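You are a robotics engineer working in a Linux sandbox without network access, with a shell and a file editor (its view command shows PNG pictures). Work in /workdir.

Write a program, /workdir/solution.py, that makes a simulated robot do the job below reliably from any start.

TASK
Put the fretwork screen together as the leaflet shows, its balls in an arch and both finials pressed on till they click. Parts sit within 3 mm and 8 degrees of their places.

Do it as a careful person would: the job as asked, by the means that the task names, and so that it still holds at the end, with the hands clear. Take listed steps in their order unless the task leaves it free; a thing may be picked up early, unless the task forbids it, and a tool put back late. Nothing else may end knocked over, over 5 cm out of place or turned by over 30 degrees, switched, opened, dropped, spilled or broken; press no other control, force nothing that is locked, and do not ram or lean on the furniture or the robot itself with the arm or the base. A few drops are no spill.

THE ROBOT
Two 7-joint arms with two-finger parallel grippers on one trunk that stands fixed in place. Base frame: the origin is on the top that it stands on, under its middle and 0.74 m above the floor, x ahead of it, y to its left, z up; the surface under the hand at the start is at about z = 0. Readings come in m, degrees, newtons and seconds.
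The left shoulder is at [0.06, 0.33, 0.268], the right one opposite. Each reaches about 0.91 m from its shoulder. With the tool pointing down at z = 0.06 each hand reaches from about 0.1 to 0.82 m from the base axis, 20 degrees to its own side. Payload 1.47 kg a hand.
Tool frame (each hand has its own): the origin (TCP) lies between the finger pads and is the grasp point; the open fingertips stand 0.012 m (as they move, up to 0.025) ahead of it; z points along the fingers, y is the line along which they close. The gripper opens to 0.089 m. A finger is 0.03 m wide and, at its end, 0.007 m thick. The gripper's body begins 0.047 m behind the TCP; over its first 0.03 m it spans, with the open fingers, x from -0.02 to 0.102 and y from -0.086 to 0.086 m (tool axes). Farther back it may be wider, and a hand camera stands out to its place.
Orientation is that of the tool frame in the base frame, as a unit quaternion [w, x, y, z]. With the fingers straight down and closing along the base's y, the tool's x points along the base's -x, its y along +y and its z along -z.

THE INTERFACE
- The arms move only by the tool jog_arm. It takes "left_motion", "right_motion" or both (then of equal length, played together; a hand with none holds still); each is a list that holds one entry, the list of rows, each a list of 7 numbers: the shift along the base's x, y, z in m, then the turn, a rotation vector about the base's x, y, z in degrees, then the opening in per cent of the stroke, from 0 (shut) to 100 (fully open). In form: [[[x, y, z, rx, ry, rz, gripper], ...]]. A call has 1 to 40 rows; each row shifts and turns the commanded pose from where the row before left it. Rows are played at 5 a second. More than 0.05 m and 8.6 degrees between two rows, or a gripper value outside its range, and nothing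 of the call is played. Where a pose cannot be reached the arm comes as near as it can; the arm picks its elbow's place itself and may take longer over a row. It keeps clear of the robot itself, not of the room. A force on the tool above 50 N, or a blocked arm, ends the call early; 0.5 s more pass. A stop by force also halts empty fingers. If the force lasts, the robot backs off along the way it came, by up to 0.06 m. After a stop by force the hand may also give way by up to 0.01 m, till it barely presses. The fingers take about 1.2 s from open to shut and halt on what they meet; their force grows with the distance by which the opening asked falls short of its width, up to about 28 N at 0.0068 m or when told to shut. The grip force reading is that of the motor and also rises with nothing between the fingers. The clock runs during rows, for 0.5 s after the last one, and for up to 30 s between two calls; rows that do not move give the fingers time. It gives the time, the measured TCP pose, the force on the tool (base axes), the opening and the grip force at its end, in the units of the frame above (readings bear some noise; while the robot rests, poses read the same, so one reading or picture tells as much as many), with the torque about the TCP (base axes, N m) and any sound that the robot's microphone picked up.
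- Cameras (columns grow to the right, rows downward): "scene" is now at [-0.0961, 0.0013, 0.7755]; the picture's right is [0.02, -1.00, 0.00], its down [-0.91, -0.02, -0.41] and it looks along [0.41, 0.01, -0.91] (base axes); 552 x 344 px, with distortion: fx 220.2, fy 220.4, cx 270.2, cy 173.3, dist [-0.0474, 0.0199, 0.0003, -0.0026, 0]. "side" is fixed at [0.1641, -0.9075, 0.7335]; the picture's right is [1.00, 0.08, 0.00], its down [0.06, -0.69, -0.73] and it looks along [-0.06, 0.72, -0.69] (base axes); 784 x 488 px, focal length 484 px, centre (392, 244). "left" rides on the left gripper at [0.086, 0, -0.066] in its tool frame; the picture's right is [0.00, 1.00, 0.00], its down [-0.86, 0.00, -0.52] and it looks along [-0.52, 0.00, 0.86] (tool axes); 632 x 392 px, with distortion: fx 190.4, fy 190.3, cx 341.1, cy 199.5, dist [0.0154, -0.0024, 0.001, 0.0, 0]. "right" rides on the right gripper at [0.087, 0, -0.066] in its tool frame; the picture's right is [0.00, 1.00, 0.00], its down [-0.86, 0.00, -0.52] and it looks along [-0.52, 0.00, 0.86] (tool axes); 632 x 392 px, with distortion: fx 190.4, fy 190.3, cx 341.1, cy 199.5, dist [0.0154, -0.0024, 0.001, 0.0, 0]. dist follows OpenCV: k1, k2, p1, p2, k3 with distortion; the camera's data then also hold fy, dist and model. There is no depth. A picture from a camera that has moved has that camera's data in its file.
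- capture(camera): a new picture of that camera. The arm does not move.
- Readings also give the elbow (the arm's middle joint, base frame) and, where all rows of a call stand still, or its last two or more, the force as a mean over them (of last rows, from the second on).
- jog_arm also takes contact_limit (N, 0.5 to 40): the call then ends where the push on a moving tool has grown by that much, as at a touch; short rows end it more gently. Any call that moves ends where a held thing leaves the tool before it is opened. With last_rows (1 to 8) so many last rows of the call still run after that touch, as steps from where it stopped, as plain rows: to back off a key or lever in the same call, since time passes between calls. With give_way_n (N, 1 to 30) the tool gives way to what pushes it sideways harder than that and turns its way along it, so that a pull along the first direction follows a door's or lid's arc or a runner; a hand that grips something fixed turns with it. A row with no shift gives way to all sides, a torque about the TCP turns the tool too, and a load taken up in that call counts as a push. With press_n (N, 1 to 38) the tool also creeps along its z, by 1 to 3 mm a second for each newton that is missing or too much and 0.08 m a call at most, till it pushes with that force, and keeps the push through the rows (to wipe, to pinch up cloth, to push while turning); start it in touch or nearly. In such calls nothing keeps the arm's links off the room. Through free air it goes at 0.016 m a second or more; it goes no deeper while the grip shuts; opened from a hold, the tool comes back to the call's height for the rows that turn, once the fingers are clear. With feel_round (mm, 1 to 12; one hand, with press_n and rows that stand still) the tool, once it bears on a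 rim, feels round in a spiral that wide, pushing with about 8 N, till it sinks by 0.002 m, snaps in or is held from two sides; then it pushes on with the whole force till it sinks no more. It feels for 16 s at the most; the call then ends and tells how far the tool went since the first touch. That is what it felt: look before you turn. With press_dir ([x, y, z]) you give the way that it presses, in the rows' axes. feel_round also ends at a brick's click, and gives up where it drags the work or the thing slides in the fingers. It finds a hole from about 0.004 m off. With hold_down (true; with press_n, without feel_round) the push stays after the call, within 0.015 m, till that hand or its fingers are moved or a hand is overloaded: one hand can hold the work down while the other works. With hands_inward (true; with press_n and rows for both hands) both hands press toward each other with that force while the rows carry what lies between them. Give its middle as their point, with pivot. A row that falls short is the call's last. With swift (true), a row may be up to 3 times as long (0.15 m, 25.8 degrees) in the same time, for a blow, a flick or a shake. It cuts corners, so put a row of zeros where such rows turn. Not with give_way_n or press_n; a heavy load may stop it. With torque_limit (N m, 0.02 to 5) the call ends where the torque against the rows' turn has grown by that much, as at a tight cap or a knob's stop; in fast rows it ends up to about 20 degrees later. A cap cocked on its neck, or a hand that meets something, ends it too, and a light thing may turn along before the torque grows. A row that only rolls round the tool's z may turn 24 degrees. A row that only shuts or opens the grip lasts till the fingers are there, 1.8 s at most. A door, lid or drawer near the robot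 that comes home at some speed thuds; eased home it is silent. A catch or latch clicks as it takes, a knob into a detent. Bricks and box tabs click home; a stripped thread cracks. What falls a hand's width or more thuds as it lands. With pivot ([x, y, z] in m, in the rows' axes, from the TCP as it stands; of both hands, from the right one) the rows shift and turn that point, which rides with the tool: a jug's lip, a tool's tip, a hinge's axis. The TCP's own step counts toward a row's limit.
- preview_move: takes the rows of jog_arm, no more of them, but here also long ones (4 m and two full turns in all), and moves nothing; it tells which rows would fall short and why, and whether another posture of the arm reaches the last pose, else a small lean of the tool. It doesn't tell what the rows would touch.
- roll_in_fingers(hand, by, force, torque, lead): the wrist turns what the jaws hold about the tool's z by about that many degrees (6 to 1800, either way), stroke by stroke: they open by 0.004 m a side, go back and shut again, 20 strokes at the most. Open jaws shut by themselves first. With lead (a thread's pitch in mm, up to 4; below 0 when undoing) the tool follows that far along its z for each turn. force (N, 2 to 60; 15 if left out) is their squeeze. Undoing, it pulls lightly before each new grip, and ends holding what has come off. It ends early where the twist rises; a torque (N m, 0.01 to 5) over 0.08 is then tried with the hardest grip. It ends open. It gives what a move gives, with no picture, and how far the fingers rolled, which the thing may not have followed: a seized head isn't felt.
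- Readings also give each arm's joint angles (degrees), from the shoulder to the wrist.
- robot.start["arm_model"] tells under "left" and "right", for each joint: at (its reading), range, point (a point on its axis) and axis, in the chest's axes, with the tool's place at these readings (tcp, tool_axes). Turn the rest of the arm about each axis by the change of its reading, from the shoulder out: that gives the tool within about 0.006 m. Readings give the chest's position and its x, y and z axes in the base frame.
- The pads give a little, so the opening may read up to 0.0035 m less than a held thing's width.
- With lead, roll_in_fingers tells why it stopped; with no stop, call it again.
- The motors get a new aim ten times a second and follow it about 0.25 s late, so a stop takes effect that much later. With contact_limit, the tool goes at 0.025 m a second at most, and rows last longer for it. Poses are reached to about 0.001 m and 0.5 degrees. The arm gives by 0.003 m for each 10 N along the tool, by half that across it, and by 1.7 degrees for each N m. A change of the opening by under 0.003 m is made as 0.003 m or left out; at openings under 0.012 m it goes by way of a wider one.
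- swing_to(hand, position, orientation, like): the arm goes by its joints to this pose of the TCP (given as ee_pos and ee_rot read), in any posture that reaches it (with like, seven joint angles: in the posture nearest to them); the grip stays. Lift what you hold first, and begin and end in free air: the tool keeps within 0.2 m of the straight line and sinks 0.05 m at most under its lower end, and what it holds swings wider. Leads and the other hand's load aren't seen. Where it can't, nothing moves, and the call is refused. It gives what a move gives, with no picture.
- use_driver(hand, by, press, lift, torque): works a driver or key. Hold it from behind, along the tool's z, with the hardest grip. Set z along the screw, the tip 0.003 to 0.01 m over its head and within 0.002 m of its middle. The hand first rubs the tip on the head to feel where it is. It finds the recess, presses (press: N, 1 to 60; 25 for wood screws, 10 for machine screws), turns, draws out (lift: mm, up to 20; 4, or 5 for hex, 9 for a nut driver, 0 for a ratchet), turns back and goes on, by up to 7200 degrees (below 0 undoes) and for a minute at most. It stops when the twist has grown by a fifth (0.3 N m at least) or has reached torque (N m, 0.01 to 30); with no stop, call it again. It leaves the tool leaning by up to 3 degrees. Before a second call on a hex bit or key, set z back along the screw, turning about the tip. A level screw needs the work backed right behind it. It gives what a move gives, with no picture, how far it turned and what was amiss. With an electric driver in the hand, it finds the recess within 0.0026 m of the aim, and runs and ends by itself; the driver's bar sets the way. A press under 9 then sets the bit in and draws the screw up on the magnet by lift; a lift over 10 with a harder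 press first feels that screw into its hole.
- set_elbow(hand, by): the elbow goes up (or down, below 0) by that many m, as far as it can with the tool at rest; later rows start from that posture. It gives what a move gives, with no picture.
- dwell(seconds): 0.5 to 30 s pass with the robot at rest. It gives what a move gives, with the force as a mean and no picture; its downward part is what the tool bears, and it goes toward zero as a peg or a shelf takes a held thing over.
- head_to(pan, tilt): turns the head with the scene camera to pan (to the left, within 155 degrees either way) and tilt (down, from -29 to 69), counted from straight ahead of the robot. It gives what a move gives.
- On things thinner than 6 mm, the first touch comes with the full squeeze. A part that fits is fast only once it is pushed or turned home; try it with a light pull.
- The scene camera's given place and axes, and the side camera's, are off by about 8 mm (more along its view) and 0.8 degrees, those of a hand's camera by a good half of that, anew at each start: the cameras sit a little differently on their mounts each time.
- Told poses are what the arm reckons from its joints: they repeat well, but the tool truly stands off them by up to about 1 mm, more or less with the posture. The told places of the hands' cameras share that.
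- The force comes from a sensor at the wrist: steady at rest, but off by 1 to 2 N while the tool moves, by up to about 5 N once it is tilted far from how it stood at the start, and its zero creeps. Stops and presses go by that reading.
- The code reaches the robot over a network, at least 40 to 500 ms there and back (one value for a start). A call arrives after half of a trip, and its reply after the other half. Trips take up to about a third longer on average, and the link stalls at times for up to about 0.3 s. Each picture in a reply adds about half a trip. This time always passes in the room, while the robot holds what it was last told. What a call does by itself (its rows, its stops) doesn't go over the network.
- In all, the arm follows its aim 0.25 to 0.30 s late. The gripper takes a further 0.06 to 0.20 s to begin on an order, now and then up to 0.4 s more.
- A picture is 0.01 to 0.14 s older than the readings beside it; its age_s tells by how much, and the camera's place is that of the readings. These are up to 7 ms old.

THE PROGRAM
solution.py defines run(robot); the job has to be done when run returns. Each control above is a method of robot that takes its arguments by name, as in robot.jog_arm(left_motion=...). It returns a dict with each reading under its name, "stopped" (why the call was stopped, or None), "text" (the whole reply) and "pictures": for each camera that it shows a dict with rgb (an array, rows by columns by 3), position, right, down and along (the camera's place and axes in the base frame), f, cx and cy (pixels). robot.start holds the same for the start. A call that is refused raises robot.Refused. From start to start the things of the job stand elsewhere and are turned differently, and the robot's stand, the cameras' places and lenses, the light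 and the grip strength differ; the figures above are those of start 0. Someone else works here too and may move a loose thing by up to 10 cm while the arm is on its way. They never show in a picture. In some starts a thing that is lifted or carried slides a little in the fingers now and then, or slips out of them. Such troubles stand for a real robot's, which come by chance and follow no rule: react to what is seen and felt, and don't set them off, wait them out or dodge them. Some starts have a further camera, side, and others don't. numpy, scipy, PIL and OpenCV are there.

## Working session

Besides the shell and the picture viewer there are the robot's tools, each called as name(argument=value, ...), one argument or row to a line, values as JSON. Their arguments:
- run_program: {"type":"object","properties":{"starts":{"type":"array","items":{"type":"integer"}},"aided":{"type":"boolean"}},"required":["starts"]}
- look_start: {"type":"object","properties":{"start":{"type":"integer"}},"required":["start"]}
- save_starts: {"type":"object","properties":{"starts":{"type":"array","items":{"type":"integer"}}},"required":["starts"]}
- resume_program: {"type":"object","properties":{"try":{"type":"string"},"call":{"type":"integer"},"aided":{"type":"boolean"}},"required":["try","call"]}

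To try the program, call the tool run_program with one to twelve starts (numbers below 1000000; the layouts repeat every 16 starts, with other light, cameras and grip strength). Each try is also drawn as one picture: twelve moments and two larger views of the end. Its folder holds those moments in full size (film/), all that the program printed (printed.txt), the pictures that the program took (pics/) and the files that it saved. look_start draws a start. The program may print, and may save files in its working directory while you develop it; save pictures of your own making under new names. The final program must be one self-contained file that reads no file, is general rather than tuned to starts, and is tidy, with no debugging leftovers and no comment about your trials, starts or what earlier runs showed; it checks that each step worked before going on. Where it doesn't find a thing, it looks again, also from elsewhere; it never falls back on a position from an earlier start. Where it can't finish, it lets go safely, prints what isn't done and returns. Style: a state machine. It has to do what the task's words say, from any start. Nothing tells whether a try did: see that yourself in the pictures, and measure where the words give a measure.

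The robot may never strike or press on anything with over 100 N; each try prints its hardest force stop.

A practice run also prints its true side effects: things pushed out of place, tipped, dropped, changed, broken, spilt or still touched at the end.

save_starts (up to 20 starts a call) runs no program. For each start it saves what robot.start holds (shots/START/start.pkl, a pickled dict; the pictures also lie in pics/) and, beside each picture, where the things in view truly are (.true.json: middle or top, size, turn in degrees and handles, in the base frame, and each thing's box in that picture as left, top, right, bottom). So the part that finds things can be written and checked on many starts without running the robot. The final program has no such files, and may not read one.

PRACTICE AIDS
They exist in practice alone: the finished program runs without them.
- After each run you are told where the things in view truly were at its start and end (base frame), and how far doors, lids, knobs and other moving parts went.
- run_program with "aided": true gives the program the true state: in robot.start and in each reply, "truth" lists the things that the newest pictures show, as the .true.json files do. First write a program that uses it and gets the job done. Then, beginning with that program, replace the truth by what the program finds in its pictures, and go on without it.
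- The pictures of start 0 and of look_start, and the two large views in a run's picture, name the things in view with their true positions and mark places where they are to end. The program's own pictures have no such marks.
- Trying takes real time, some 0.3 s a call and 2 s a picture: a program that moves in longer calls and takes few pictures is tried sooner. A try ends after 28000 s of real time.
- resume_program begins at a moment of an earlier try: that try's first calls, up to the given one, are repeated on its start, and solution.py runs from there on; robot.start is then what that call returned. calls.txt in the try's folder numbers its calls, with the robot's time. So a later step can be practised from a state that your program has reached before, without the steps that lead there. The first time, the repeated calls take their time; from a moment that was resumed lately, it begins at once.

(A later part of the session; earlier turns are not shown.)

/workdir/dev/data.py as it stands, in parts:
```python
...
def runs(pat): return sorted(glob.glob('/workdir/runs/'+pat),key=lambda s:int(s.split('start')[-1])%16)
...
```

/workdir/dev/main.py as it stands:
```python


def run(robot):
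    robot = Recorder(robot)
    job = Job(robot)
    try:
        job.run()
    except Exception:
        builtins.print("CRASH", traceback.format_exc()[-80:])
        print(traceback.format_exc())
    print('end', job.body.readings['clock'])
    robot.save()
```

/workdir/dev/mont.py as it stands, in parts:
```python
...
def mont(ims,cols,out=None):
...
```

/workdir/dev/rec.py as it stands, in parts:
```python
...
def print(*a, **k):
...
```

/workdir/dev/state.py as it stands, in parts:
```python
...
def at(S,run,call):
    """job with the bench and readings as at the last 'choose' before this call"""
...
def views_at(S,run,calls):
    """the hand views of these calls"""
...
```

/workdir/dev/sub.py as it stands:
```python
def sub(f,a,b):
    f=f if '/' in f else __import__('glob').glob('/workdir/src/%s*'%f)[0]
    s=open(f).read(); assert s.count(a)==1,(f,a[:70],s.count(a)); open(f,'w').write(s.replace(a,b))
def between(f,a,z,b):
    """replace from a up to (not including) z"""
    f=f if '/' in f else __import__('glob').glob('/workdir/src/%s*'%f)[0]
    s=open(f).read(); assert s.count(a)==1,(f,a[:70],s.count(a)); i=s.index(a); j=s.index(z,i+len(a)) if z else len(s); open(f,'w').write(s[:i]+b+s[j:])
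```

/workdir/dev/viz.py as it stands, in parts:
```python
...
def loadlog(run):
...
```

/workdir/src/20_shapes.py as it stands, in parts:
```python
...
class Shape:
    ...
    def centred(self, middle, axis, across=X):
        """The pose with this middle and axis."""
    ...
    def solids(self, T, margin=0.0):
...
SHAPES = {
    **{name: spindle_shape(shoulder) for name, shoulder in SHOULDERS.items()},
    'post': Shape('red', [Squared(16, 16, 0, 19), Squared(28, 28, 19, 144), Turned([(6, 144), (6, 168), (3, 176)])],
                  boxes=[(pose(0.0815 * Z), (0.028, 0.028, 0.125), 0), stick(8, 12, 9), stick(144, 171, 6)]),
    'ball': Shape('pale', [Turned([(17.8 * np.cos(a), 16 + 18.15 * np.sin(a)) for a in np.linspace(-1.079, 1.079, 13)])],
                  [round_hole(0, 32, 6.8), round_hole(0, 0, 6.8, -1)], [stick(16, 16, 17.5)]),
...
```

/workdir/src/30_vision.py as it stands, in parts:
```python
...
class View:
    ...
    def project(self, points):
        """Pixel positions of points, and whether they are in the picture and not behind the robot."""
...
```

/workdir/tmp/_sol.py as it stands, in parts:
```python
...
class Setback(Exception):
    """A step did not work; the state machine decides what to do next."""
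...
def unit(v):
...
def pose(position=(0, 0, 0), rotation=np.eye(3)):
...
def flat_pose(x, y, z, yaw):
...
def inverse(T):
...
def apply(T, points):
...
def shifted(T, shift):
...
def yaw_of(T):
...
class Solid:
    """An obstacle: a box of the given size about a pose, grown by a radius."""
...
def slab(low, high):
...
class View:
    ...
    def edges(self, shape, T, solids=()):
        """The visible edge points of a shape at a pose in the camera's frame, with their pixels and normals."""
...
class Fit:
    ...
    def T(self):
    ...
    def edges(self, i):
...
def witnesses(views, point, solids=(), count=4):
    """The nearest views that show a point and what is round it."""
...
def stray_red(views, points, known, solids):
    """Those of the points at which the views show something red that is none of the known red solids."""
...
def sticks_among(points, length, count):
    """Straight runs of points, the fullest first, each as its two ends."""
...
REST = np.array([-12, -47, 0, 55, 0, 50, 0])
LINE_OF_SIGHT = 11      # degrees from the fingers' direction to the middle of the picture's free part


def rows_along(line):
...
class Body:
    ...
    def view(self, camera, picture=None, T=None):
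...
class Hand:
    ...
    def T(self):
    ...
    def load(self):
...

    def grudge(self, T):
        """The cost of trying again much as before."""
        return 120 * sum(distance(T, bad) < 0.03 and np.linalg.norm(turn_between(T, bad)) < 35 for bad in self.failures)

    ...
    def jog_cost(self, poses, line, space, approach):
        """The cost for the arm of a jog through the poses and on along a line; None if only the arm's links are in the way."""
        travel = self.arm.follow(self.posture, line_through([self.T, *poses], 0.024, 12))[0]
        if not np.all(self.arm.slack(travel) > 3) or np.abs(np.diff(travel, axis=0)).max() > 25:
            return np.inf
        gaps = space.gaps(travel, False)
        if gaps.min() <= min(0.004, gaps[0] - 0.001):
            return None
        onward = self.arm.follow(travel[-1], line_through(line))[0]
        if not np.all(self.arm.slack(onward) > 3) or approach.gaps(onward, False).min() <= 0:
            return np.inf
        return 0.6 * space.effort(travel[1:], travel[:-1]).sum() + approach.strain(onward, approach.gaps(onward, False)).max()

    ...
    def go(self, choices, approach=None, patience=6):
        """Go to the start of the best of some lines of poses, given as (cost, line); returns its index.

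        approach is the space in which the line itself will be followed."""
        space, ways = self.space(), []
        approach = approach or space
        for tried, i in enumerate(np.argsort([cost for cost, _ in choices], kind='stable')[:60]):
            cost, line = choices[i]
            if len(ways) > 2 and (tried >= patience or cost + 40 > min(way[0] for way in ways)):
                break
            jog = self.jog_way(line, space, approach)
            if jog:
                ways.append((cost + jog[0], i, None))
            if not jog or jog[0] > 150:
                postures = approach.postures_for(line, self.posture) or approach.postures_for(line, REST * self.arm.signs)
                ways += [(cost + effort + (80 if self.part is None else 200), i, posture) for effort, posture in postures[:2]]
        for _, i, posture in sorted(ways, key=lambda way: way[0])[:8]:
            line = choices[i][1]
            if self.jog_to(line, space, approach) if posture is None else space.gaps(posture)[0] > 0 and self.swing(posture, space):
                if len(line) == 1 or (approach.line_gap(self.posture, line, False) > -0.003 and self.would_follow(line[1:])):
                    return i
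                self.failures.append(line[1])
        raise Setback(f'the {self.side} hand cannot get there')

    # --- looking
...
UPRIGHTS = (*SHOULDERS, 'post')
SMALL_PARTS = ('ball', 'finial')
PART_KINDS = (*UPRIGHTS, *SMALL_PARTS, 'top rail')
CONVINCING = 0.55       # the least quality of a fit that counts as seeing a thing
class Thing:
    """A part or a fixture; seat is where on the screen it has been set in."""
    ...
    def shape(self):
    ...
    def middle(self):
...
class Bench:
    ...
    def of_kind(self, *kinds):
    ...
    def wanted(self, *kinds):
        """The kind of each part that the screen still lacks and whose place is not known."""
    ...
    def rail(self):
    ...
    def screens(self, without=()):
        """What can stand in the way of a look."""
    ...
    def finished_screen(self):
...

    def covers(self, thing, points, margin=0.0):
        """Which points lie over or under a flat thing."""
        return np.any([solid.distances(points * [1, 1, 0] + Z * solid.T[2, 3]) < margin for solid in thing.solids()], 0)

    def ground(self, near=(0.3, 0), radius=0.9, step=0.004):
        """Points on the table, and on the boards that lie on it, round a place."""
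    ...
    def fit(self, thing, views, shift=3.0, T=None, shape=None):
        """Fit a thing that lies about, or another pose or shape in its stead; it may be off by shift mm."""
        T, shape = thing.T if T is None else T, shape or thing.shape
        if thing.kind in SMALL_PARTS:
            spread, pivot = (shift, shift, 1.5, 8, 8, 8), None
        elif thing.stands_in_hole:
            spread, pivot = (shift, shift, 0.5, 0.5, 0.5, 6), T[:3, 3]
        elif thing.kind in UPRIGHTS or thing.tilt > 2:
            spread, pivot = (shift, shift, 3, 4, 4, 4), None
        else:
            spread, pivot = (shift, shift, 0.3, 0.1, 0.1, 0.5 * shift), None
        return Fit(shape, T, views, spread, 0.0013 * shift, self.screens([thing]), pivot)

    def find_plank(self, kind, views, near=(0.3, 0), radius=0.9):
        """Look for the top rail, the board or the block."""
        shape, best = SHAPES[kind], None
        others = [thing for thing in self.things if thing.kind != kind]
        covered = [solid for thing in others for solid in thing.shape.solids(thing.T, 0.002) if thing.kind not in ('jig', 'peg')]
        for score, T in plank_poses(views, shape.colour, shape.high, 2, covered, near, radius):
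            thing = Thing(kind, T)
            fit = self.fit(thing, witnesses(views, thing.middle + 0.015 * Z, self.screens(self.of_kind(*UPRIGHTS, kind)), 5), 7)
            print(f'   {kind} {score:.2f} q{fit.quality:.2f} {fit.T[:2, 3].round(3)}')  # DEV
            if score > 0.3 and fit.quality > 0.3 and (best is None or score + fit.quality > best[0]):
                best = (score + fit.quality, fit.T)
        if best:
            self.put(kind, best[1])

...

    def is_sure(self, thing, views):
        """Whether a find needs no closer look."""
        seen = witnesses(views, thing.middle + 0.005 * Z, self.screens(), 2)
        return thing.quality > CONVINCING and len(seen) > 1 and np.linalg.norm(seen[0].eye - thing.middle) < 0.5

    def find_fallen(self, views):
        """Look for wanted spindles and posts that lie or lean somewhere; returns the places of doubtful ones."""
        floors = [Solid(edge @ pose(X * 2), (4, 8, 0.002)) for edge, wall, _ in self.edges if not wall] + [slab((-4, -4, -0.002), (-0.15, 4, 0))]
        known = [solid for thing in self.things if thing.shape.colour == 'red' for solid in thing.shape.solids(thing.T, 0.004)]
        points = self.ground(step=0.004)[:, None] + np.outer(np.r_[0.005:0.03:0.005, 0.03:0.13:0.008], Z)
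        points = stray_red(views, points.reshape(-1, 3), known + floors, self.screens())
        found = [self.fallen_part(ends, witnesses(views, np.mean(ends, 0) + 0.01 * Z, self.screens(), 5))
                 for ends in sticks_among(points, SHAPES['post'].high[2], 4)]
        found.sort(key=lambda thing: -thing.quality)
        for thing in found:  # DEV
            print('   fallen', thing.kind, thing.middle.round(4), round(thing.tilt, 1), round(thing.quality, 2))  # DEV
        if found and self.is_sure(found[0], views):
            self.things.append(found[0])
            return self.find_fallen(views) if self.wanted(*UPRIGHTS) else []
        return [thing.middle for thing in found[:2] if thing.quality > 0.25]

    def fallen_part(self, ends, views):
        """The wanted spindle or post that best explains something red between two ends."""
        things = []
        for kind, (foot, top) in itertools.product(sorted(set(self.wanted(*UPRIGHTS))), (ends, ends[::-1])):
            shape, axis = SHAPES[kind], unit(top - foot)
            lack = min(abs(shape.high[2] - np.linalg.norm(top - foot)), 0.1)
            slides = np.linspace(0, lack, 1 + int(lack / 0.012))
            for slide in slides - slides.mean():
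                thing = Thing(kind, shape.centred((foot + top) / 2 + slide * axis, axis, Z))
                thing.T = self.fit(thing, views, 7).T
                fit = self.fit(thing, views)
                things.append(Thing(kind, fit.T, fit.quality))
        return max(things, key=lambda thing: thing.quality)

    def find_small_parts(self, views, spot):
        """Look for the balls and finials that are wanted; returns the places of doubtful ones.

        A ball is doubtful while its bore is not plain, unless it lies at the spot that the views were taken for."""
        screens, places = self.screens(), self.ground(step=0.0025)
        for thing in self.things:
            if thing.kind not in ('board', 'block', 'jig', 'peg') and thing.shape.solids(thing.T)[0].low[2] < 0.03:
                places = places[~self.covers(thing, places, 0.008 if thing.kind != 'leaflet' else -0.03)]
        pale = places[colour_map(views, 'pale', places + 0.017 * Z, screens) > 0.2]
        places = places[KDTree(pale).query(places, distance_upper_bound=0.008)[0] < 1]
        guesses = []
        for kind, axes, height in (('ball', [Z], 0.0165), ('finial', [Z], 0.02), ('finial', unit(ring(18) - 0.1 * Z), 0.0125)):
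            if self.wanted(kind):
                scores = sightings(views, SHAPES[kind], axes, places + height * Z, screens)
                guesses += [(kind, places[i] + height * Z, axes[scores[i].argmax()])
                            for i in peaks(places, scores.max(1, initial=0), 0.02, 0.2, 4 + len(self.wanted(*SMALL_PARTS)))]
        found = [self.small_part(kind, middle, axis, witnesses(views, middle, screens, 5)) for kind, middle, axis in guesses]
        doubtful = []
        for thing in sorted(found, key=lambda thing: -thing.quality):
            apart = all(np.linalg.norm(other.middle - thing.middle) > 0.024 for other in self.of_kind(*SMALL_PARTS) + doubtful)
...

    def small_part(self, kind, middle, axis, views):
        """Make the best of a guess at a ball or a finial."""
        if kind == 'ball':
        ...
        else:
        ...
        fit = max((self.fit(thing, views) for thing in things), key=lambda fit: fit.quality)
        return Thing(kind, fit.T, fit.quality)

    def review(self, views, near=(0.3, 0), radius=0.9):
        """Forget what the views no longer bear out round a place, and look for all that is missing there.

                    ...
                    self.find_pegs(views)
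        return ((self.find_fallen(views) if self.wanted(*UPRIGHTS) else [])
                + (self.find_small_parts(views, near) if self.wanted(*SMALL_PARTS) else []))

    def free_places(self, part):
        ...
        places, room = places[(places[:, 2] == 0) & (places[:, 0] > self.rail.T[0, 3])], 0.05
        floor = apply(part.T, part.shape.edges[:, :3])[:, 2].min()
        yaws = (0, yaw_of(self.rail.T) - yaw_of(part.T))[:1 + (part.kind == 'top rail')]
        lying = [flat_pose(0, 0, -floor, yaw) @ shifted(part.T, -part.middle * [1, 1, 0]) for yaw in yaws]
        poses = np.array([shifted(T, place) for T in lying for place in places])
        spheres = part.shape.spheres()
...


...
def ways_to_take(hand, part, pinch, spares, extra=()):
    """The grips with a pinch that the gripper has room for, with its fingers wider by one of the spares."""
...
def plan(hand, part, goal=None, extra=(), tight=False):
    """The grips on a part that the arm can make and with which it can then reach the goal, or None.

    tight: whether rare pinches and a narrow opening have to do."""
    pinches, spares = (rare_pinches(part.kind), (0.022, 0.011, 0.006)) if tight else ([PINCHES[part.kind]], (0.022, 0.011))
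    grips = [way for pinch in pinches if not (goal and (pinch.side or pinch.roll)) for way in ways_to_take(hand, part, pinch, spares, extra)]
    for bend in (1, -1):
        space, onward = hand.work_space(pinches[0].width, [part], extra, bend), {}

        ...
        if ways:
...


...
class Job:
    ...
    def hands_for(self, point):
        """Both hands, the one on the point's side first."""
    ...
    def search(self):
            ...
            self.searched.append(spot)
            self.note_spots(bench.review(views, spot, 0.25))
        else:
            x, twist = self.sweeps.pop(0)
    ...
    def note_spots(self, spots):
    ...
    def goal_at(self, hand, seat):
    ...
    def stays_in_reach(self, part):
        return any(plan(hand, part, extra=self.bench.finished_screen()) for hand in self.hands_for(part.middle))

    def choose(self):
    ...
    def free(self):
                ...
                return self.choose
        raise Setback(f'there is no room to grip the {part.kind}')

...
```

```bash
cd /workdir/dev; cat > crop.py <<'EOF'
"""crops round a point with the fitted outline: python3 crop.py RUN c0 c1 kind x y z"""
from state import *
S=build.load()
run,c0,c1,kind=sys.argv[1],int(sys.argv[2]),int(sys.argv[3]),sys.argv[4]; p=np.array(list(map(float,sys.argv[5:8])))
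vs=views_at(S,run,range(c0,c1+1)); ims=[]
for v in vs:
    px,ok=v.project(p[None])
    if not ok[0]: continue
    u,w=px[0].astype(int); im=np.pad(v.rgb[...,::-1],((40,40),(40,40),(0,0)))[w:w+80,u:u+80]
    ims.append(cv2.resize(im,(400,400),interpolation=cv2.INTER_CUBIC))
cv2.imwrite('/workdir/tmp/o.png',mont(ims,min(4,len(ims))))
EOF
python3 crop.py 028_start15 79 92 finial 0.22 -0.281 0.024; cat ../src/30_vision.py
```

```text
# ----------------------------------------------------------------------------- pictures

def ramp(values, low, high):
    return np.clip((values - low) / (high - low), 0, 1)


def camera_pose(picture):
    axes = np.column_stack([picture['right'], picture['down'], picture['along']])
    return pose(picture['position'], Rotation.from_matrix(axes).as_matrix())


def twist_pose(twist):
    return pose(twist[:3], Rotation.from_rotvec(twist[3:]).as_matrix())


def hues(rgb):
    """Two colour ratios that do not change with brightness: red to green, green to blue."""
    return -np.diff(np.log(cv2.GaussianBlur(rgb.astype(np.float32), (0, 0), 0.8) + 6), axis=-1)


def sample(image, pixels):
    """Image values at pixel positions, zero outside."""
    flat = pixels.reshape(-1, 2).astype(np.float32)
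    padded = np.resize(flat, (len(flat) // 512 + 1, 512, 2))
    values = cv2.remap(image, padded, None, cv2.INTER_LINEAR).reshape((-1,) + image.shape[2:])
    return values[:len(flat)].reshape(pixels.shape[:-1] + image.shape[2:])


class View:
    """A picture with its camera, its colours judged against the table's, and what the robot hides in it."""

    def __init__(self, picture, T, wobble):
        self.rgb, self.T, self.wobble = np.asarray(picture['rgb']), T, np.array(wobble)
        self.focal = np.array([picture['f'], picture.get('fy', picture['f'])])
        self.centre = np.array([picture['cx'], picture['cy']])
        self.lens = picture.get('dist', [0] * 5)
        self.robot = np.full(self.rgb.shape[:2], 9.0, np.float32)
        self.colours, self.masks, self.flows = None, {}, {}

    @property
    def eye(self):
        return self.T[:3, 3]

    def rigid(self, frame=np.eye(4)):
        """The same picture with its camera taken as exact, and given in another frame."""
        view = copy.copy(self)
        view.T, view.wobble = inverse(frame) @ self.T, np.full(2, 1e-3)
        return view

    def pixels(self, seen):
        """Pixel positions of points given in the camera's frame."""
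        x, y = np.moveaxis(seen[..., :2] / np.maximum(seen[..., 2:], 1e-3), -1, 0)
        r2, (k1, k2, p1, p2, k3) = np.minimum(x * x + y * y, 6), self.lens
        gain = 1 + r2 * (k1 + r2 * (k2 + r2 * k3))
        return np.stack([x * gain + 2 * p1 * x * y + p2 * (r2 + 2 * x * x),
                         y * gain + 2 * p2 * x * y + p1 * (r2 + 2 * y * y)], -1) * self.focal + self.centre

    def project(self, points):
        """Pixel positions of points, and whether they are in the picture and not behind the robot."""
        seen = apply(inverse(self.T), points)
        pixels = self.pixels(seen)
        return pixels, self.shows(seen, pixels)

    def shows(self, seen, pixels):
        inside = np.all((pixels > 2) & (pixels < np.array(self.robot.shape[::-1]) - 3), -1) & (seen[..., 2] > 0.02)
        column, row = np.moveaxis(np.rint(pixels * inside[..., None]).astype(int), -1, 0)
        return inside & (self.robot[row, column] > np.linalg.norm(seen, axis=-1) - 0.002)

    def hide(self, spheres):
        """Note what lies behind the spheres."""
        centres = apply(inverse(self.T), spheres[:, :3])
        ranges = np.linalg.norm(centres, axis=1)
        for i in np.argsort(-ranges):
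            if centres[i, 2] > spheres[i, 3] * 1.1 + 0.1 * ranges[i]:
                radius = spheres[i, 3] / np.sqrt(1 - (spheres[i, 3] / ranges[i]) ** 2)
                rim = self.pixels(apply(axis_pose(centres[i], centres[i]), radius * ring(12)))
                cv2.fillConvexPoly(self.robot, np.rint(np.clip(rim, -3000, 3000)).astype(np.int32), float(ranges[i]))
        self.robot = cv2.erode(self.robot, np.ones((3, 3), np.uint8))

    def table_colour(self):
        """The commonest light colour on the table before the robot, and on how many pixels that rests."""
        pixels, shown = self.project(np.stack(np.meshgrid(np.arange(0, 0.5, 0.008), np.arange(-0.5, 0.5, 0.008), [0]), -1))
        rgb = sample(cv2.GaussianBlur(self.rgb.astype(np.float32), (0, 0), 1.5), pixels[shown])
        rgb = rgb[rgb.max(1, initial=0) < 235]
        if len(rgb) < 100:
            return np.zeros(2), 0
        ratios = -np.diff(np.log(rgb[rgb.mean(1) > 0.6 * np.percentile(rgb.mean(1), 80)] + 6))
        white = np.percentile(ratios, 30, axis=0)
        for _ in range(4):
            alike = np.linalg.norm((ratios - white) / [0.04, 0.08], axis=1) < 1
            white = np.median(ratios[alike], 0) if alike.any() else white
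        return white, int(alike.sum())

    def balance(self, white):
        """Sort the picture's colours, given the table's."""
        redder, yellower = np.moveaxis(hues(self.rgb) - white.astype(np.float32), -1, 0)
        wall = ramp(yellower - 2 * redder, 0.14, 0.24) * ramp(yellower, 0.2, 0.3)
        red = ramp(redder, 0.22, 0.34)
        glaring = ramp(cv2.blur(self.rgb.max(-1).astype(np.float32), (3, 3)), 215, 240) * ramp(yellower, 0.02, 0.09)
        tinted, rest = np.maximum(ramp(redder + 0.3 * yellower, 0.08, 0.15), glaring), (1 - red) * (1 - wall)
        self.masks = {'red': red, 'wall': wall, 'pale': tinted * rest, 'plain': (1 - tinted) * rest}
        rgb = self.rgb * np.exp([-white[0], 0, white[1]]) / np.percentile(self.rgb[..., 1], 80)
        self.colours = cv2.GaussianBlur((rgb @ np.array([[0.33, 1.4, 0], [0.34, -1.4, 1.0], [0.33, 0, -1.0]])).astype(np.float32), (0, 0), 0.6)

    def flow(self, blur):
        """The direction of the edges round each pixel as a doubled angle, of length 1 at clear edges."""
        if blur not in self.flows:
            dx, dy = (cv2.Sobel(self.colours, cv2.CV_32F, *order, scale=0.125) for order in ((1, 0), (0, 1)))
            xx, xy, yy = ((a * b).sum(-1) for a, b in ((dx, dx), (dx, dy), (dy, dy)))
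            flow = np.dstack([xx - yy, 2 * xy]) / (cv2.GaussianBlur(xx + yy, (0, 0), 1.0) + 0.025 ** 2)[..., None]
            self.flows[blur] = cv2.GaussianBlur(np.clip(flow, -1.2, 1.2), (0, 0), blur)
        return self.flows[blur]

    def edges(self, shape, T, solids=()):
        """The visible edge points of a shape at a pose in the camera's frame, with their pixels and normals."""
        eye = inverse(T)[:3, 3]
        points, normals, kinds = shape.outline(eye)
        seen, planes = apply(T, points), normals @ T[:3, :3].T
        pixels = self.pixels(seen)
        keep = self.shows(seen, pixels)
        if len(solids):
            keep &= ~hidden(self.eye, apply(self.T, seen), solids)
        return seen[keep], pixels[keep], unit(planes[keep, :2]), kinds[keep]

    def match(self, colour, pixels, normals, kinds, reach):
        """How far along its normal the picture has each edge, in pixels, and how clear it is there."""
        offsets = np.arange(-np.ceil(reach.max()) - 2, np.ceil(reach.max()) + 2.1, 0.5)
        places = pixels[:, None] + offsets[:, None] * normals[:, None]
        colours, own = sample(self.colours, places), sample(self.masks[colour], places)
        change = colours[:, 5:-3] - colours[:, 3:-5]
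        within, beyond, offsets = own[:, :-8], own[:, 8:], offsets[4:-4]
        gate = np.select([kinds[:, None] == HOLE, kinds[:, None] == SHARP],
                         [np.where(change[..., 0] > 0, 1.0, 0.15), 0.1 + 0.6 * within * beyond],
                         (0.15 + 0.85 * within) * (1 - 0.4 * beyond))
        strength = np.linalg.norm(change, axis=-1)
        peaks = (strength[:, 1:-1] >= strength[:, :-2]) & (strength[:, 1:-1] > strength[:, 2:])
        merit = peaks * (np.sqrt(strength) * gate * np.exp(-0.7 * (offsets / reach[:, None]) ** 2)
                         * (np.abs(offsets) <= reach[:, None]))[:, 1:-1]
        rows, best = np.arange(len(pixels)), merit.argmax(1) + 1
        before, peak, after = (strength[rows, best + i] for i in (-1, 0, 1))
        shift = np.clip(0.25 * (before - after) / np.minimum(before - 2 * peak + after, -1e-6), -0.5, 0.5)
        return offsets[best] + shift, (merit.max(1) > 0) * ramp(peak, 0.015, 0.06) * np.minimum(1.6 * gate[rows, best], 1)


def hidden(eye, points, solids):
    """Which points one of the solids hides from the eye."""
    blocked = np.zeros(len(points), bool)
    if len(points):
        low, high = np.minimum(points.min(0), eye), np.maximum(points.max(0), eye)
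        ends = points + 0.003 * unit(eye - points)
        for solid in solids:
            if np.all(low < solid.high) and np.all(high > solid.low):
                start, half = (eye - solid.T[:3, 3]) @ solid.T[:3, :3], solid.half + 0.9 * solid.radius
                way = (ends - eye) @ solid.T[:3, :3] + 1e-12
                a, b = (-half - start) / way, (half - start) / way
                blocked |= np.maximum(np.minimum(a, b).max(1), 0) < np.minimum(np.maximum(a, b).min(1), 1)
    return blocked


class Fit:
    """The pose at which a shape's edges best meet those in some views.

    spread: how far the pose may be off, three shifts in mm and three turns in degrees about the pivot.
    mount: the same for a camera mount that all the views share.  Each view may also wobble on its own."""

    def __init__(self, shape, T, views, spread, reach=0.004, solids=(), pivot=None, mount=(1e-3,) * 6):
        self.shape, self.views, self.solids, self.first = shape, views, solids, T
        self.pivot = apply(T, shape.middle) if pivot is None else pivot
        scale = np.repeat([1e-3, np.pi / 180], 3)
        spreads = np.concatenate([spread * scale, mount * scale] + [np.repeat(v.wobble, 3) * scale for v in views])
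        self.state = np.zeros(len(spreads))
        for share in (1, 1, 0.6, 0.4, 0.25, 0.1, 0.1):
            self.solve(reach * share, spreads)
        self.mount = twist_pose(self.state[6:12])
        self.judge()

    @property
    def T(self):
        return shifted(twist_pose(self.state[:6]) @ shifted(self.first, -self.pivot), self.pivot)

    def camera(self, i):
        return self.views[i].T @ twist_pose(self.state[6:12] + self.state[12 + 6 * i:18 + 6 * i])

    def edges(self, i):
        return self.views[i].edges(self.shape, inverse(self.camera(i)) @ self.T, self.solids)

    def solve(self, reach, spreads):
        matches = []
        for i, view in enumerate(self.views):
            seen, pixels, normals, kinds = self.edges(i)
            if len(seen) > 3:
                gain = view.focal[0] / seen[:, 2]
                span = np.clip(reach * gain, 2, 16)
                offsets, trust = view.match(self.shape.colour, pixels, normals, kinds, span)
                pull = gain[:, None] * np.column_stack([normals, -(normals * seen[:, :2]).sum(1) / seen[:, 2]])
                camera, J = self.camera(i), np.zeros((len(seen), len(spreads)))
                J[:, :3] = pull @ camera[:3, :3].T
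                J[:, 3:6] = np.cross(apply(camera, seen) - self.pivot - self.state[:3], J[:, :3])
                J[:, 6:12] = J[:, 12 + 6 * i:18 + 6 * i] = -np.hstack([pull, np.cross(seen, pull)])
                matches.append((J * spreads, offsets, trust, span))
        if matches:
            J, offsets, trust, span = (np.concatenate(column) for column in zip(*matches))
            step = np.zeros(len(spreads))
            for width in (1.0, 0.5, 0.3, 0.25):
                weights = trust / (1 + ((offsets - J @ step) / (width * span)) ** 2) ** 2
                step = np.linalg.solve(J.T * weights @ J + np.eye(len(step)), J.T * weights @ offsets - self.state / spreads)
            self.state += step * spreads

    def judge(self):
        """seen: how many edge points show; quality: their share that the pictures bear out."""
        self.seen, borne = 0, 0.0
        for i, view in enumerate(self.views):
            _, pixels, normals, kinds = self.edges(i)
            pixels, normals, kinds = (a[kinds != SHARP] for a in (pixels, normals, kinds))
            if len(pixels) > 3:
                offsets, trust = view.match(self.shape.colour, pixels, normals, kinds, np.full(len(pixels), 2.0))
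                aligned = ramp((sample(view.flow(0.6), pixels + offsets[:, None] * normals) * doubled(normals)).sum(1), 0.1, 0.5)
                self.seen += len(pixels)
                borne += (trust * aligned * ramp(np.abs(offsets), 1.5, 0.7)).sum()
        self.quality = borne / max(self.seen, 20)


def doubled(normals):
    x, y = np.moveaxis(normals, -1, 0)
    return np.stack([x * x - y * y, 2 * x * y], -1)
```

View /workdir/tmp/o.png

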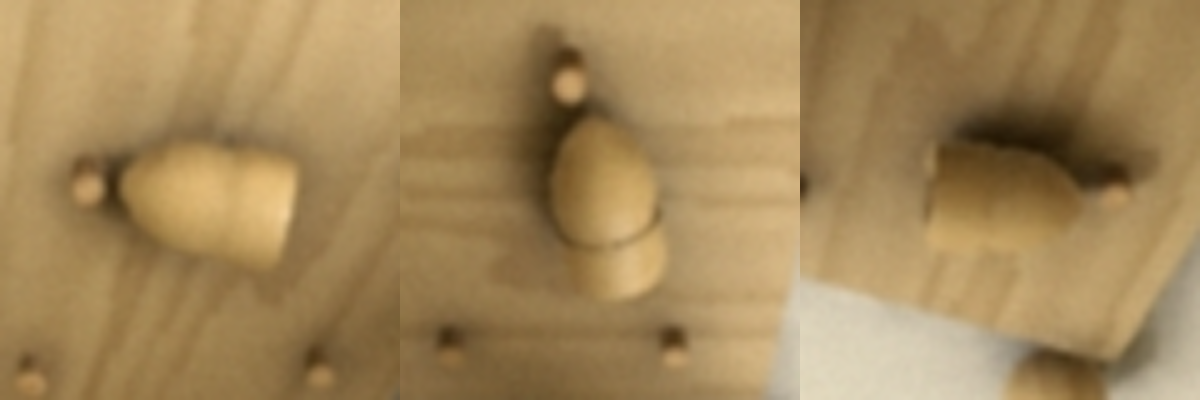

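```bash
cd /workdir/dev; cat > weak.py <<'EOF'
"""all small finds in the searches of a run, with witnesses: python3 weak.py RUN call_for_bench c0 c1"""
from state import *
import re
S=build.load(); run=sys.argv[1]
L=[l for l in open('/workdir/runs/%s/out.txt'%run) if l.startswith('==')]
eps=[(int(a.split()[-1]),int(b.split()[-1])) for a,b in zip(L,L[1:]) if a.split()[1]=='search' and int(sys.argv[3])<=int(a.split()[-1])<=int(sys.argv[4])]
allv=views_at(S,run,range(eps[0][0],eps[-1][1]+1)); log=[x for x in loadlog('/workdir/runs/'+run) if x[0]!='note']
caps=[i for i in range(eps[0][0],eps[-1][1]+1) if log[i][0]=='capture']
for c0,c1 in eps:
    job=at(S,run,int(sys.argv[2])); B=job.bench; views=[v for v,c in zip(allv,caps) if c0<c<=c1]
    if not views: continue
    truth=[np.array(t['centre']) for v in views for t in v.truth if 'finial' in t['name']]
    x,y=map(float,sys.argv[5:7]); B.things.remove(min(B.of_kind('finial'),key=lambda t:np.linalg.norm(t.middle[:2]-(x,y))))
    out=[]; orig=B.small_part
    def sp(kind,middle,axis,vs):
        t=orig(kind,middle,axis,vs); n=len(S.witnesses(views,t.middle+.005*S.Z,B.screens(),5))
        if t.quality>.3 and len(vs)>1 and all(np.linalg.norm(o.middle-t.middle)>.024 for o in B.of_kind(*S.SMALL_PARTS)): out.append('%s(%.2f,%.2f)n%d/%d q%.2f'%('T' if np.linalg.norm(t.middle[:2]-(x,y))<.012 else '',*t.middle[:2],len(vs),n,t.quality))
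        return t
    B.small_part=sp
    with contextlib.redirect_stdout(io.StringIO()): B.find_small_parts(views,np.zeros(2))
    print(c0,len(views),' '.join(out),flush=True)
EOF
python3 weak.py 028_start15 330 78 320 0.22 -0.281
```

```text
78 3 T(0.22,-0.28)n3/3 q0.53
92 3 
106 3 
118 3 T(0.22,-0.28)n3/3 q0.52
132 3 (0.23,0.02)n2/2 q0.35 T(0.22,-0.28)n3/3 q0.48 (0.22,0.13)n2/2 q0.46
143 3 
154 3 T(0.22,-0.27)n2/2 q0.35
166 3 
184 3 
199 3 
210 3 (0.27,-0.09)n2/2 q0.37
222 3 (0.35,0.43)n2/2 q0.30 (0.42,0.40)n2/2 q0.51 (0.23,-0.26)n2/2 q0.33 (0.31,0.38)n2/2 q0.43
236 3 (0.43,0.42)n2/2 q0.32
250 3 
263 3 
274 3 
288 1 
295 3 (0.30,0.42)n2/2 q0.38 (0.21,0.34)n2/2 q0.36 (0.30,0.42)n2/2 q0.33
310 3 T(0.22,-0.28)n3/3 q0.64
```

```bash
cd /workdir/dev; python3 - <<'EOF'
from data import *
import re
for d in runs('02[2-8]_*'):
    if not __import__('os').path.exists(d+'/out.txt'): continue
    L=open(d+'/out.txt').read().split('== ')
    sv=[b for b in L if b.startswith('survey')]
    if not sv: continue
    log=[x for x in loadlog(d) if x[0]!='note'][:80]
    truth={(t['name'],tuple(t['centre'])) for n,kw,r in log if isinstance(r,dict) for t in r.get('truth',[]) if 'ball' in t['name'] or 'finial' in t['name']}
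    o=[]
    for m in re.finditer(r'small (\w+) \[([^\]]*)\] (\d+) ([\d.]+)',sv[0]):
        p=np.array(list(map(float,m.group(2).split()))); ok=any(m.group(1) in n and np.linalg.norm(p-c)<.012 for n,c in truth); q=float(m.group(4))
        if not ok or q<.6: o.append('%s%s%.2f'%('' if ok else 'FALSE ',m.group(1)[0],q))
    if o: print(d[-11:],' '.join(o),end=' | ')
EOF
```

```text
/022_start0 FALSE f0.41 FALSE f0.37 FALSE f0.31 | /022_start1 FALSE f0.31 FALSE f0.30 | /024_start1 FALSE f0.33 FALSE f0.32 FALSE f0.31 FALSE f0.30 | /022_start2 FALSE f0.50 FALSE f0.39 FALSE f0.37 FALSE f0.33 FALSE f0.33 FALSE f0.32 | /022_start3 f0.36 FALSE f0.34 FALSE f0.34 | /028_start3 FALSE f0.43 FALSE f0.31 FALSE f0.31 | /025_start3 f0.57 FALSE f0.46 FALSE f0.32 FALSE f0.32 | /022_start4 FALSE f0.35 FALSE f0.32 FALSE f0.31 | /024_start5 FALSE f0.41 FALSE f0.39 FALSE f0.31 FALSE f0.30 | /028_start5 FALSE f0.38 FALSE f0.33 | /022_start6 FALSE f0.35 FALSE f0.34 FALSE f0.34 FALSE f0.33 | /022_start7 FALSE f0.36 FALSE f0.33 | /025_start8 FALSE f0.33 | /022_start9 b0.58 b0.56 FALSE f0.50 f0.49 FALSE f0.42 FALSE f0.34 FALSE b0.33 | 025_start10 FALSE f0.41 FALSE f0.40 | 028_start10 FALSE f0.43 FALSE f0.31 | 028_start11 FALSE f0.37 FALSE f0.34 FALSE f0.32 | 025_start11 FALSE f0.37 FALSE f0.36 FALSE f0.32 FALSE f0.30 | 028_start12 FALSE f0.31 | 025_start13 FALSE f0.33 FALSE f0.33 FALSE f0.33 | 028_start13 FALSE f0.33 FALSE f0.33 FALSE f0.32 FALSE f0.31 | 028_start15 FALSE b0.34 f0.31 | 025_start15 f0.35 FALSE b0.35 FALSE f0.31 | 
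```

```bash
cd /workdir/dev; sed -n '/^class Shape/,/^SPINDLE_HOLES\|^def round_hole/p' ../src/20_shapes.py | grep -n "def centred" -A6; python3 - <<'EOF'
from sub import *
sub('60',"PART_KINDS = (*UPRIGHTS, *SMALL_PARTS, 'top rail')","LONG_PARTS = (*UPRIGHTS, 'top rail')\nPART_KINDS = (*LONG_PARTS, *SMALL_PARTS)")
sub('60',"elif thing.kind in UPRIGHTS or thing.tilt > 2:","elif thing.kind in UPRIGHTS or abs(T[2, 3]) > 0.002:")
sub('60','"""Look for the top rail, the board or the block."""','"""Look for the top rail, the board or the block, flat on the table."""')
sub('60',"if score > 0.3 and fit.quality > 0.3 and (best","if score > 0.3 and fit.quality > (0.6 if kind == 'top rail' else 0.3) and (best")
between('60',"    def is_sure(self, thing, views):","    def find_small_parts",'''    def is_sure(self, thing, views):
        """Whether a find needs no closer look; with three close views it may be a little less plain."""
        ranges = [np.linalg.norm(view.eye - thing.middle) for view in witnesses(views, thing.middle + 0.005 * Z, self.screens(), 3)]
        return len(ranges) > 1 and ranges[0] < 0.5 and thing.quality > CONVINCING - 0.1 * (len(ranges) == 3 and ranges[2] < 0.32)

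    def find_fallen(self, views):
        """Look for wanted long parts that lie or lean somewhere; returns the places of doubtful ones."""
        floors = [Solid(edge @ pose(X * 2), (4, 8, 0.002)) for edge, wall, _ in self.edges if not wall] + [slab((-4, -4, -0.002), (-0.15, 4, 0))]
        known = [solid for thing in self.things if thing.shape.colour == 'red' for solid in thing.shape.solids(thing.T, 0.004)]
        length = max(SHAPES[kind].length for kind in self.wanted(*LONG_PARTS))
        points = self.ground(step=0.004)[:, None] + np.outer(np.r_[0.005:0.03:0.005, 0.03:min(0.7 * length, 0.2):0.008], Z)
        points = stray_red(views, points.reshape(-1, 3), known + floors, self.screens())
        found = [self.fallen_part(ends, witnesses(views, np.mean(ends, 0) + 0.01 * Z, self.screens(), 5))
                 for ends in sticks_among(points, length, 4)]
        found.sort(key=lambda thing: -thing.quality)
        for thing in found:  # DEV
            print('   fallen', thing.kind, thing.middle.round(4), round(thing.tilt, 1), round(thing.quality, 2))  # DEV
        if found and self.is_sure(found[0], views):
            self.things.append(found[0])
            return self.find_fallen(views) if self.wanted(*LONG_PARTS) else []
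        return [thing.middle for thing in found[:2] if thing.quality > 0.25]

    def fallen_part(self, ends, views):
        """The wanted long part that best explains something red between two ends."""
        things, span, along = [], np.linalg.norm(ends[1] - ends[0]), unit(ends[1] - ends[0])
        for kind in sorted(set(self.wanted(*LONG_PARTS))):
            across, lack = unit(np.cross(Z, along)), min(abs(SHAPES[kind].length - span), 0.1)
            turns = ((np.cross(along, across), along), (across, along)) if kind == 'top rail' else ((along, Z), (-along, Z))
            slides = np.linspace(0, lack, 1 + int(lack / 0.012))
            for axes, slide in itertools.product(turns, slides - slides.mean()):
                thing = Thing(kind, SHAPES[kind].centred(np.mean(ends, 0) + slide * along, *axes))
                thing.T = self.fit(thing, views, 7).T
                fit = self.fit(thing, views)
                things.append(Thing(kind, fit.T, fit.quality))
        return max(things, key=lambda thing: thing.quality)

''')
sub('60',"""        return Thing(kind, fit.T, fit.quality)

    def review""","""        return Thing(kind, fit.T, fit.quality * (1 if len(views) > 1 else 0.4))

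    def review""")
sub('60','"""Make the best of a guess at a ball or a finial."""','"""Make the best of a guess at a ball or a finial; a single view counts for little."""')
sub('60',"return ((self.find_fallen(views) if self.wanted(*UPRIGHTS) else [])","return ((self.find_fallen(views) if self.wanted(*LONG_PARTS) else [])")
between('60',"        floor = apply(part.T, part.shape.edges","        poses = np.array([shifted(T, place)","""        if part.kind == 'top rail':
            lying = [flat_pose(0, 0, 0, yaw_of(thing.T)) for thing in (part, self.rail)]
        else:
            lying = [shifted(part.T, -part.middle * [1, 1, 0] - Z * apply(part.T, part.shape.edges[:, :3])[:, 2].min())]
""")
sub('60','''    def covers(self, thing''','''    def is_behind_screen(self, part):
        """Whether a part lies between the robot and the place of the screen."""
        along, across, _ = apply(inverse(self.rail.T), part.middle)
        return abs(along) < 0.2 and across > 0

    def covers(self, thing''')
EOF
grep -n "class Shape" -A32 ../src/20_shapes.py
```

```text
16:    def centred(self, middle, axis, across=X):
17-        """The pose with this middle and axis."""
18-        return axis_pose(middle - unit(axis) * self.middle[2], axis, across)
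19-
20-    def solids(self, T, margin=0.0):
21-        return [Solid(T @ place, size, radius + margin) for place, size, radius in self.boxes]
22-
72:class Shape:
73-    """A thing's edges and bulk in its own frame, whose origin is the middle of its foot."""
74-
75-    def __init__(self, colour, pieces, holes=(), boxes=None):
76-        self.colour, self.pieces = colour, pieces
77-        edges = np.vstack([piece.edges for piece in pieces])
78-        buried = self.depth(edges[:, :3] + 0.0007 * unit(edges[:, 3:6] + edges[:, 6:9])) > 1e-4
79-        self.edges = np.vstack([edges[~buried], *holes])
80-        self.low, self.high = edges[:, :3].min(0), edges[:, :3].max(0)
81-        self.middle = (self.low + self.high) / 2
82-        self.boxes = boxes or [(pose(self.middle), self.high - self.low, 0)]
83-
84-    def depth(self, points):
85-        return np.max([piece.depth(points) for piece in self.pieces], 0)
86-
87-    def centred(self, middle, axis, across=X):
88-        """The pose with this middle and axis."""
89-        return axis_pose(middle - unit(axis) * self.middle[2], axis, across)
90-
91-    def solids(self, T, margin=0.0):
92-        return [Solid(T @ place, size, radius + margin) for place, size, radius in self.boxes]
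93-
94-    def spheres(self):
95-        """Spheres that cover the thing, for carrying it clear of others."""
96-        spheres = []
97-        for place, size, radius in self.boxes:
98-            cell = max(min(size), radius)
99-            counts = np.maximum(np.ceil(np.array(size) / cell - 0.01), 1) + (np.array(size) > 0) * (radius > 0)
100-            spans = np.array(size) / 2 - (0 if radius else cell / 2)
101-            spheres += [(*apply(place, centre), radius or 0.75 * cell)
102-                        for centre in itertools.product(*(np.linspace(-s, s, int(n)) for s, n in zip(spans, counts)))]
103-        return np.array(spheres)
104-
```

```bash
cd /workdir/dev; python3 - <<'EOF'
from sub import *
sub('20',"        self.middle = (self.low + self.high) / 2\n","        self.middle, self.length = (self.low + self.high) / 2, (self.high - self.low).max()\n")
sub('50','''    def grudge(self, T):
        """The cost of trying again much as before."""
        return 120 * sum(''','''    def grudge(self, T):
        """The cost of trying again much as before."""
        return GRUDGE * sum(''')
sub('50',"picture's free part\n","picture's free part\nGRUDGE = 120            # the cost of one failure\n")
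sub('50',"""                self.failures.append(line[1])
        raise Setback""","""                self.failures.append(line[1])
        self.failures += [line[1] for _, line in choices if len(line) > 1]
        raise Setback""")
sub('50',"None if only the arm's links are in the way.\"\"\"","infinite if\n        the joints cannot do it, and None if something is in the way that a higher jog may miss.\"\"\"")
sub('70',"""    grips = [way for pinch in pinches if not (goal and (pinch.side or pinch.roll)) for way in ways_to_take(hand, part, pinch, spares, extra)]
""","""    grips = [way for pinch in pinches if not (goal and (pinch.side or pinch.roll))
             for way in ways_to_take(hand, part, pinch, spares, extra) if hand.grudge(way.line[1]) < 2 * GRUDGE]
""")
sub('70','''    tight: whether rare''','''    Grips that have failed twice are left out.  tight: whether rare''')
sub('80',"""        return any(plan(hand, part, extra=self.bench.finished_screen()) for hand in self.hands_for(part.middle))
""","""        \"\"\"Whether a part can be left where it is till its turn comes.\"\"\"
        if self.bench.is_behind_screen(part) and self.setbacks < self.PATIENCE / 2:
            return False
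        return any(plan(hand, part, extra=self.bench.finished_screen()) for hand in self.hands_for(part.middle))
""")
sub('80',"""        raise Setback(f'there is no room to grip the {part.kind}')""","""        for hand in self.body.hands:
            hand.failures = []
        raise Setback(f'there is no room to grip the {part.kind}')""")
sub('80',"""            self.note_spots(bench.review(views, spot, 0.25))
""","""            spots = bench.review(views, spot, 0.25)
            self.note_spots(spots if len(self.searched) < 6 else [])
""")
EOF
cat > railtest.py <<'EOF'
from state import *
import time
S=build.load(); run='028_start13'
for c0,c1 in ((93,105),(439,452),(487,500),(585,598),(607,620)):
    job=at(S,run,80); B=job.bench
    if c0>400: job=at(S,run,430); B=job.bench
    B.things.remove(B.of_kind('top rail')[0]); views=views_at(S,run,range(c0+1,c1+1)); t=time.time()
    o=io.StringIO()
    with contextlib.redirect_stdout(o): spots=B.review(views,np.array([.3,-.1]),.25)
    print(c0,[l for l in o.getvalue().split('\n') if 'fallen' in l],spots,round(time.time()-t,1))
    for p in B.of_kind('top rail'):
        print('  ',p.middle.round(4),round(p.tilt,1),round(S.yaw_of(p.T),1)); seat=B.seats[12]
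        P=S.plan(job.body.hands[1],p,job.goal_at(job.body.hands[1],seat)); print('   plan',P and round(P.cost))
EOF
python3 railtest.py
```

```text
93 ['   fallen top rail [ 0.3133 -0.0934  0.0225] 4.4 0.83', '   fallen top rail [ 0.3132 -0.0935  0.0225] 4.5 0.83', '   fallen top rail [ 0.3133 -0.0935  0.0228] 4.4 0.83', '   fallen top rail [ 0.3291 -0.0691  0.0137] 87.6 0.31'] [] 3.9
   [ 0.3133 -0.0934  0.0225] 4.4 73.1
   plan 144
439 ['   fallen top rail [ 0.3135 -0.0926  0.0226] 4.4 0.8', '   fallen top rail [ 0.3135 -0.0926  0.0225] 4.4 0.8', '   fallen top rail [ 0.3075 -0.0887  0.0258] 84.2 0.24', '   fallen top rail [ 0.3144 -0.0864  0.0126] 88.5 0.17'] [] 2.6
   [ 0.3135 -0.0926  0.0226] 4.4 73.2
   plan 138
487 ['   fallen top rail [ 0.3132 -0.0926  0.0227] 4.4 0.83', '   fallen top rail [ 0.3133 -0.0926  0.0223] 4.5 0.82', '   fallen top rail [ 0.3048 -0.0896  0.013 ] 84.7 0.37', '   fallen top rail [ 0.3229 -0.0946  0.0115] 88.0 0.28'] [] 2.1
   [ 0.3132 -0.0926  0.0227] 4.4 73.1
   plan 138
585 ['   fallen top rail [ 0.3134 -0.0926  0.0223] 4.6 0.84', '   fallen top rail [ 0.3132 -0.0926  0.0225] 4.7 0.84', '   fallen top rail [ 0.314  -0.0962  0.0111] 1.4 0.4', '   fallen top rail [ 0.3204 -0.0657  0.0485] 8.0 0.18'] [] 2.9
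   [ 0.3134 -0.0926  0.0223] 4.6 73.1
   plan 138
607 ['   fallen top rail [ 0.3132 -0.0926  0.0225] 4.8 0.83', '   fallen top rail [ 0.313  -0.0925  0.0228] 5.7 0.83', '   fallen top rail [ 0.3043 -0.0888  0.0138] 84.0 0.36', '   fallen top rail [0.3585 0.0337 0.0234] 81.9 0.23'] [] 3.0
   [ 0.3132 -0.0926  0.0225] 4.8 73.2
   plan 141
```

```bash
cd /workdir; python3 dev/build.py dev/rec.py dev/main.py
```

```text
(no output)
```

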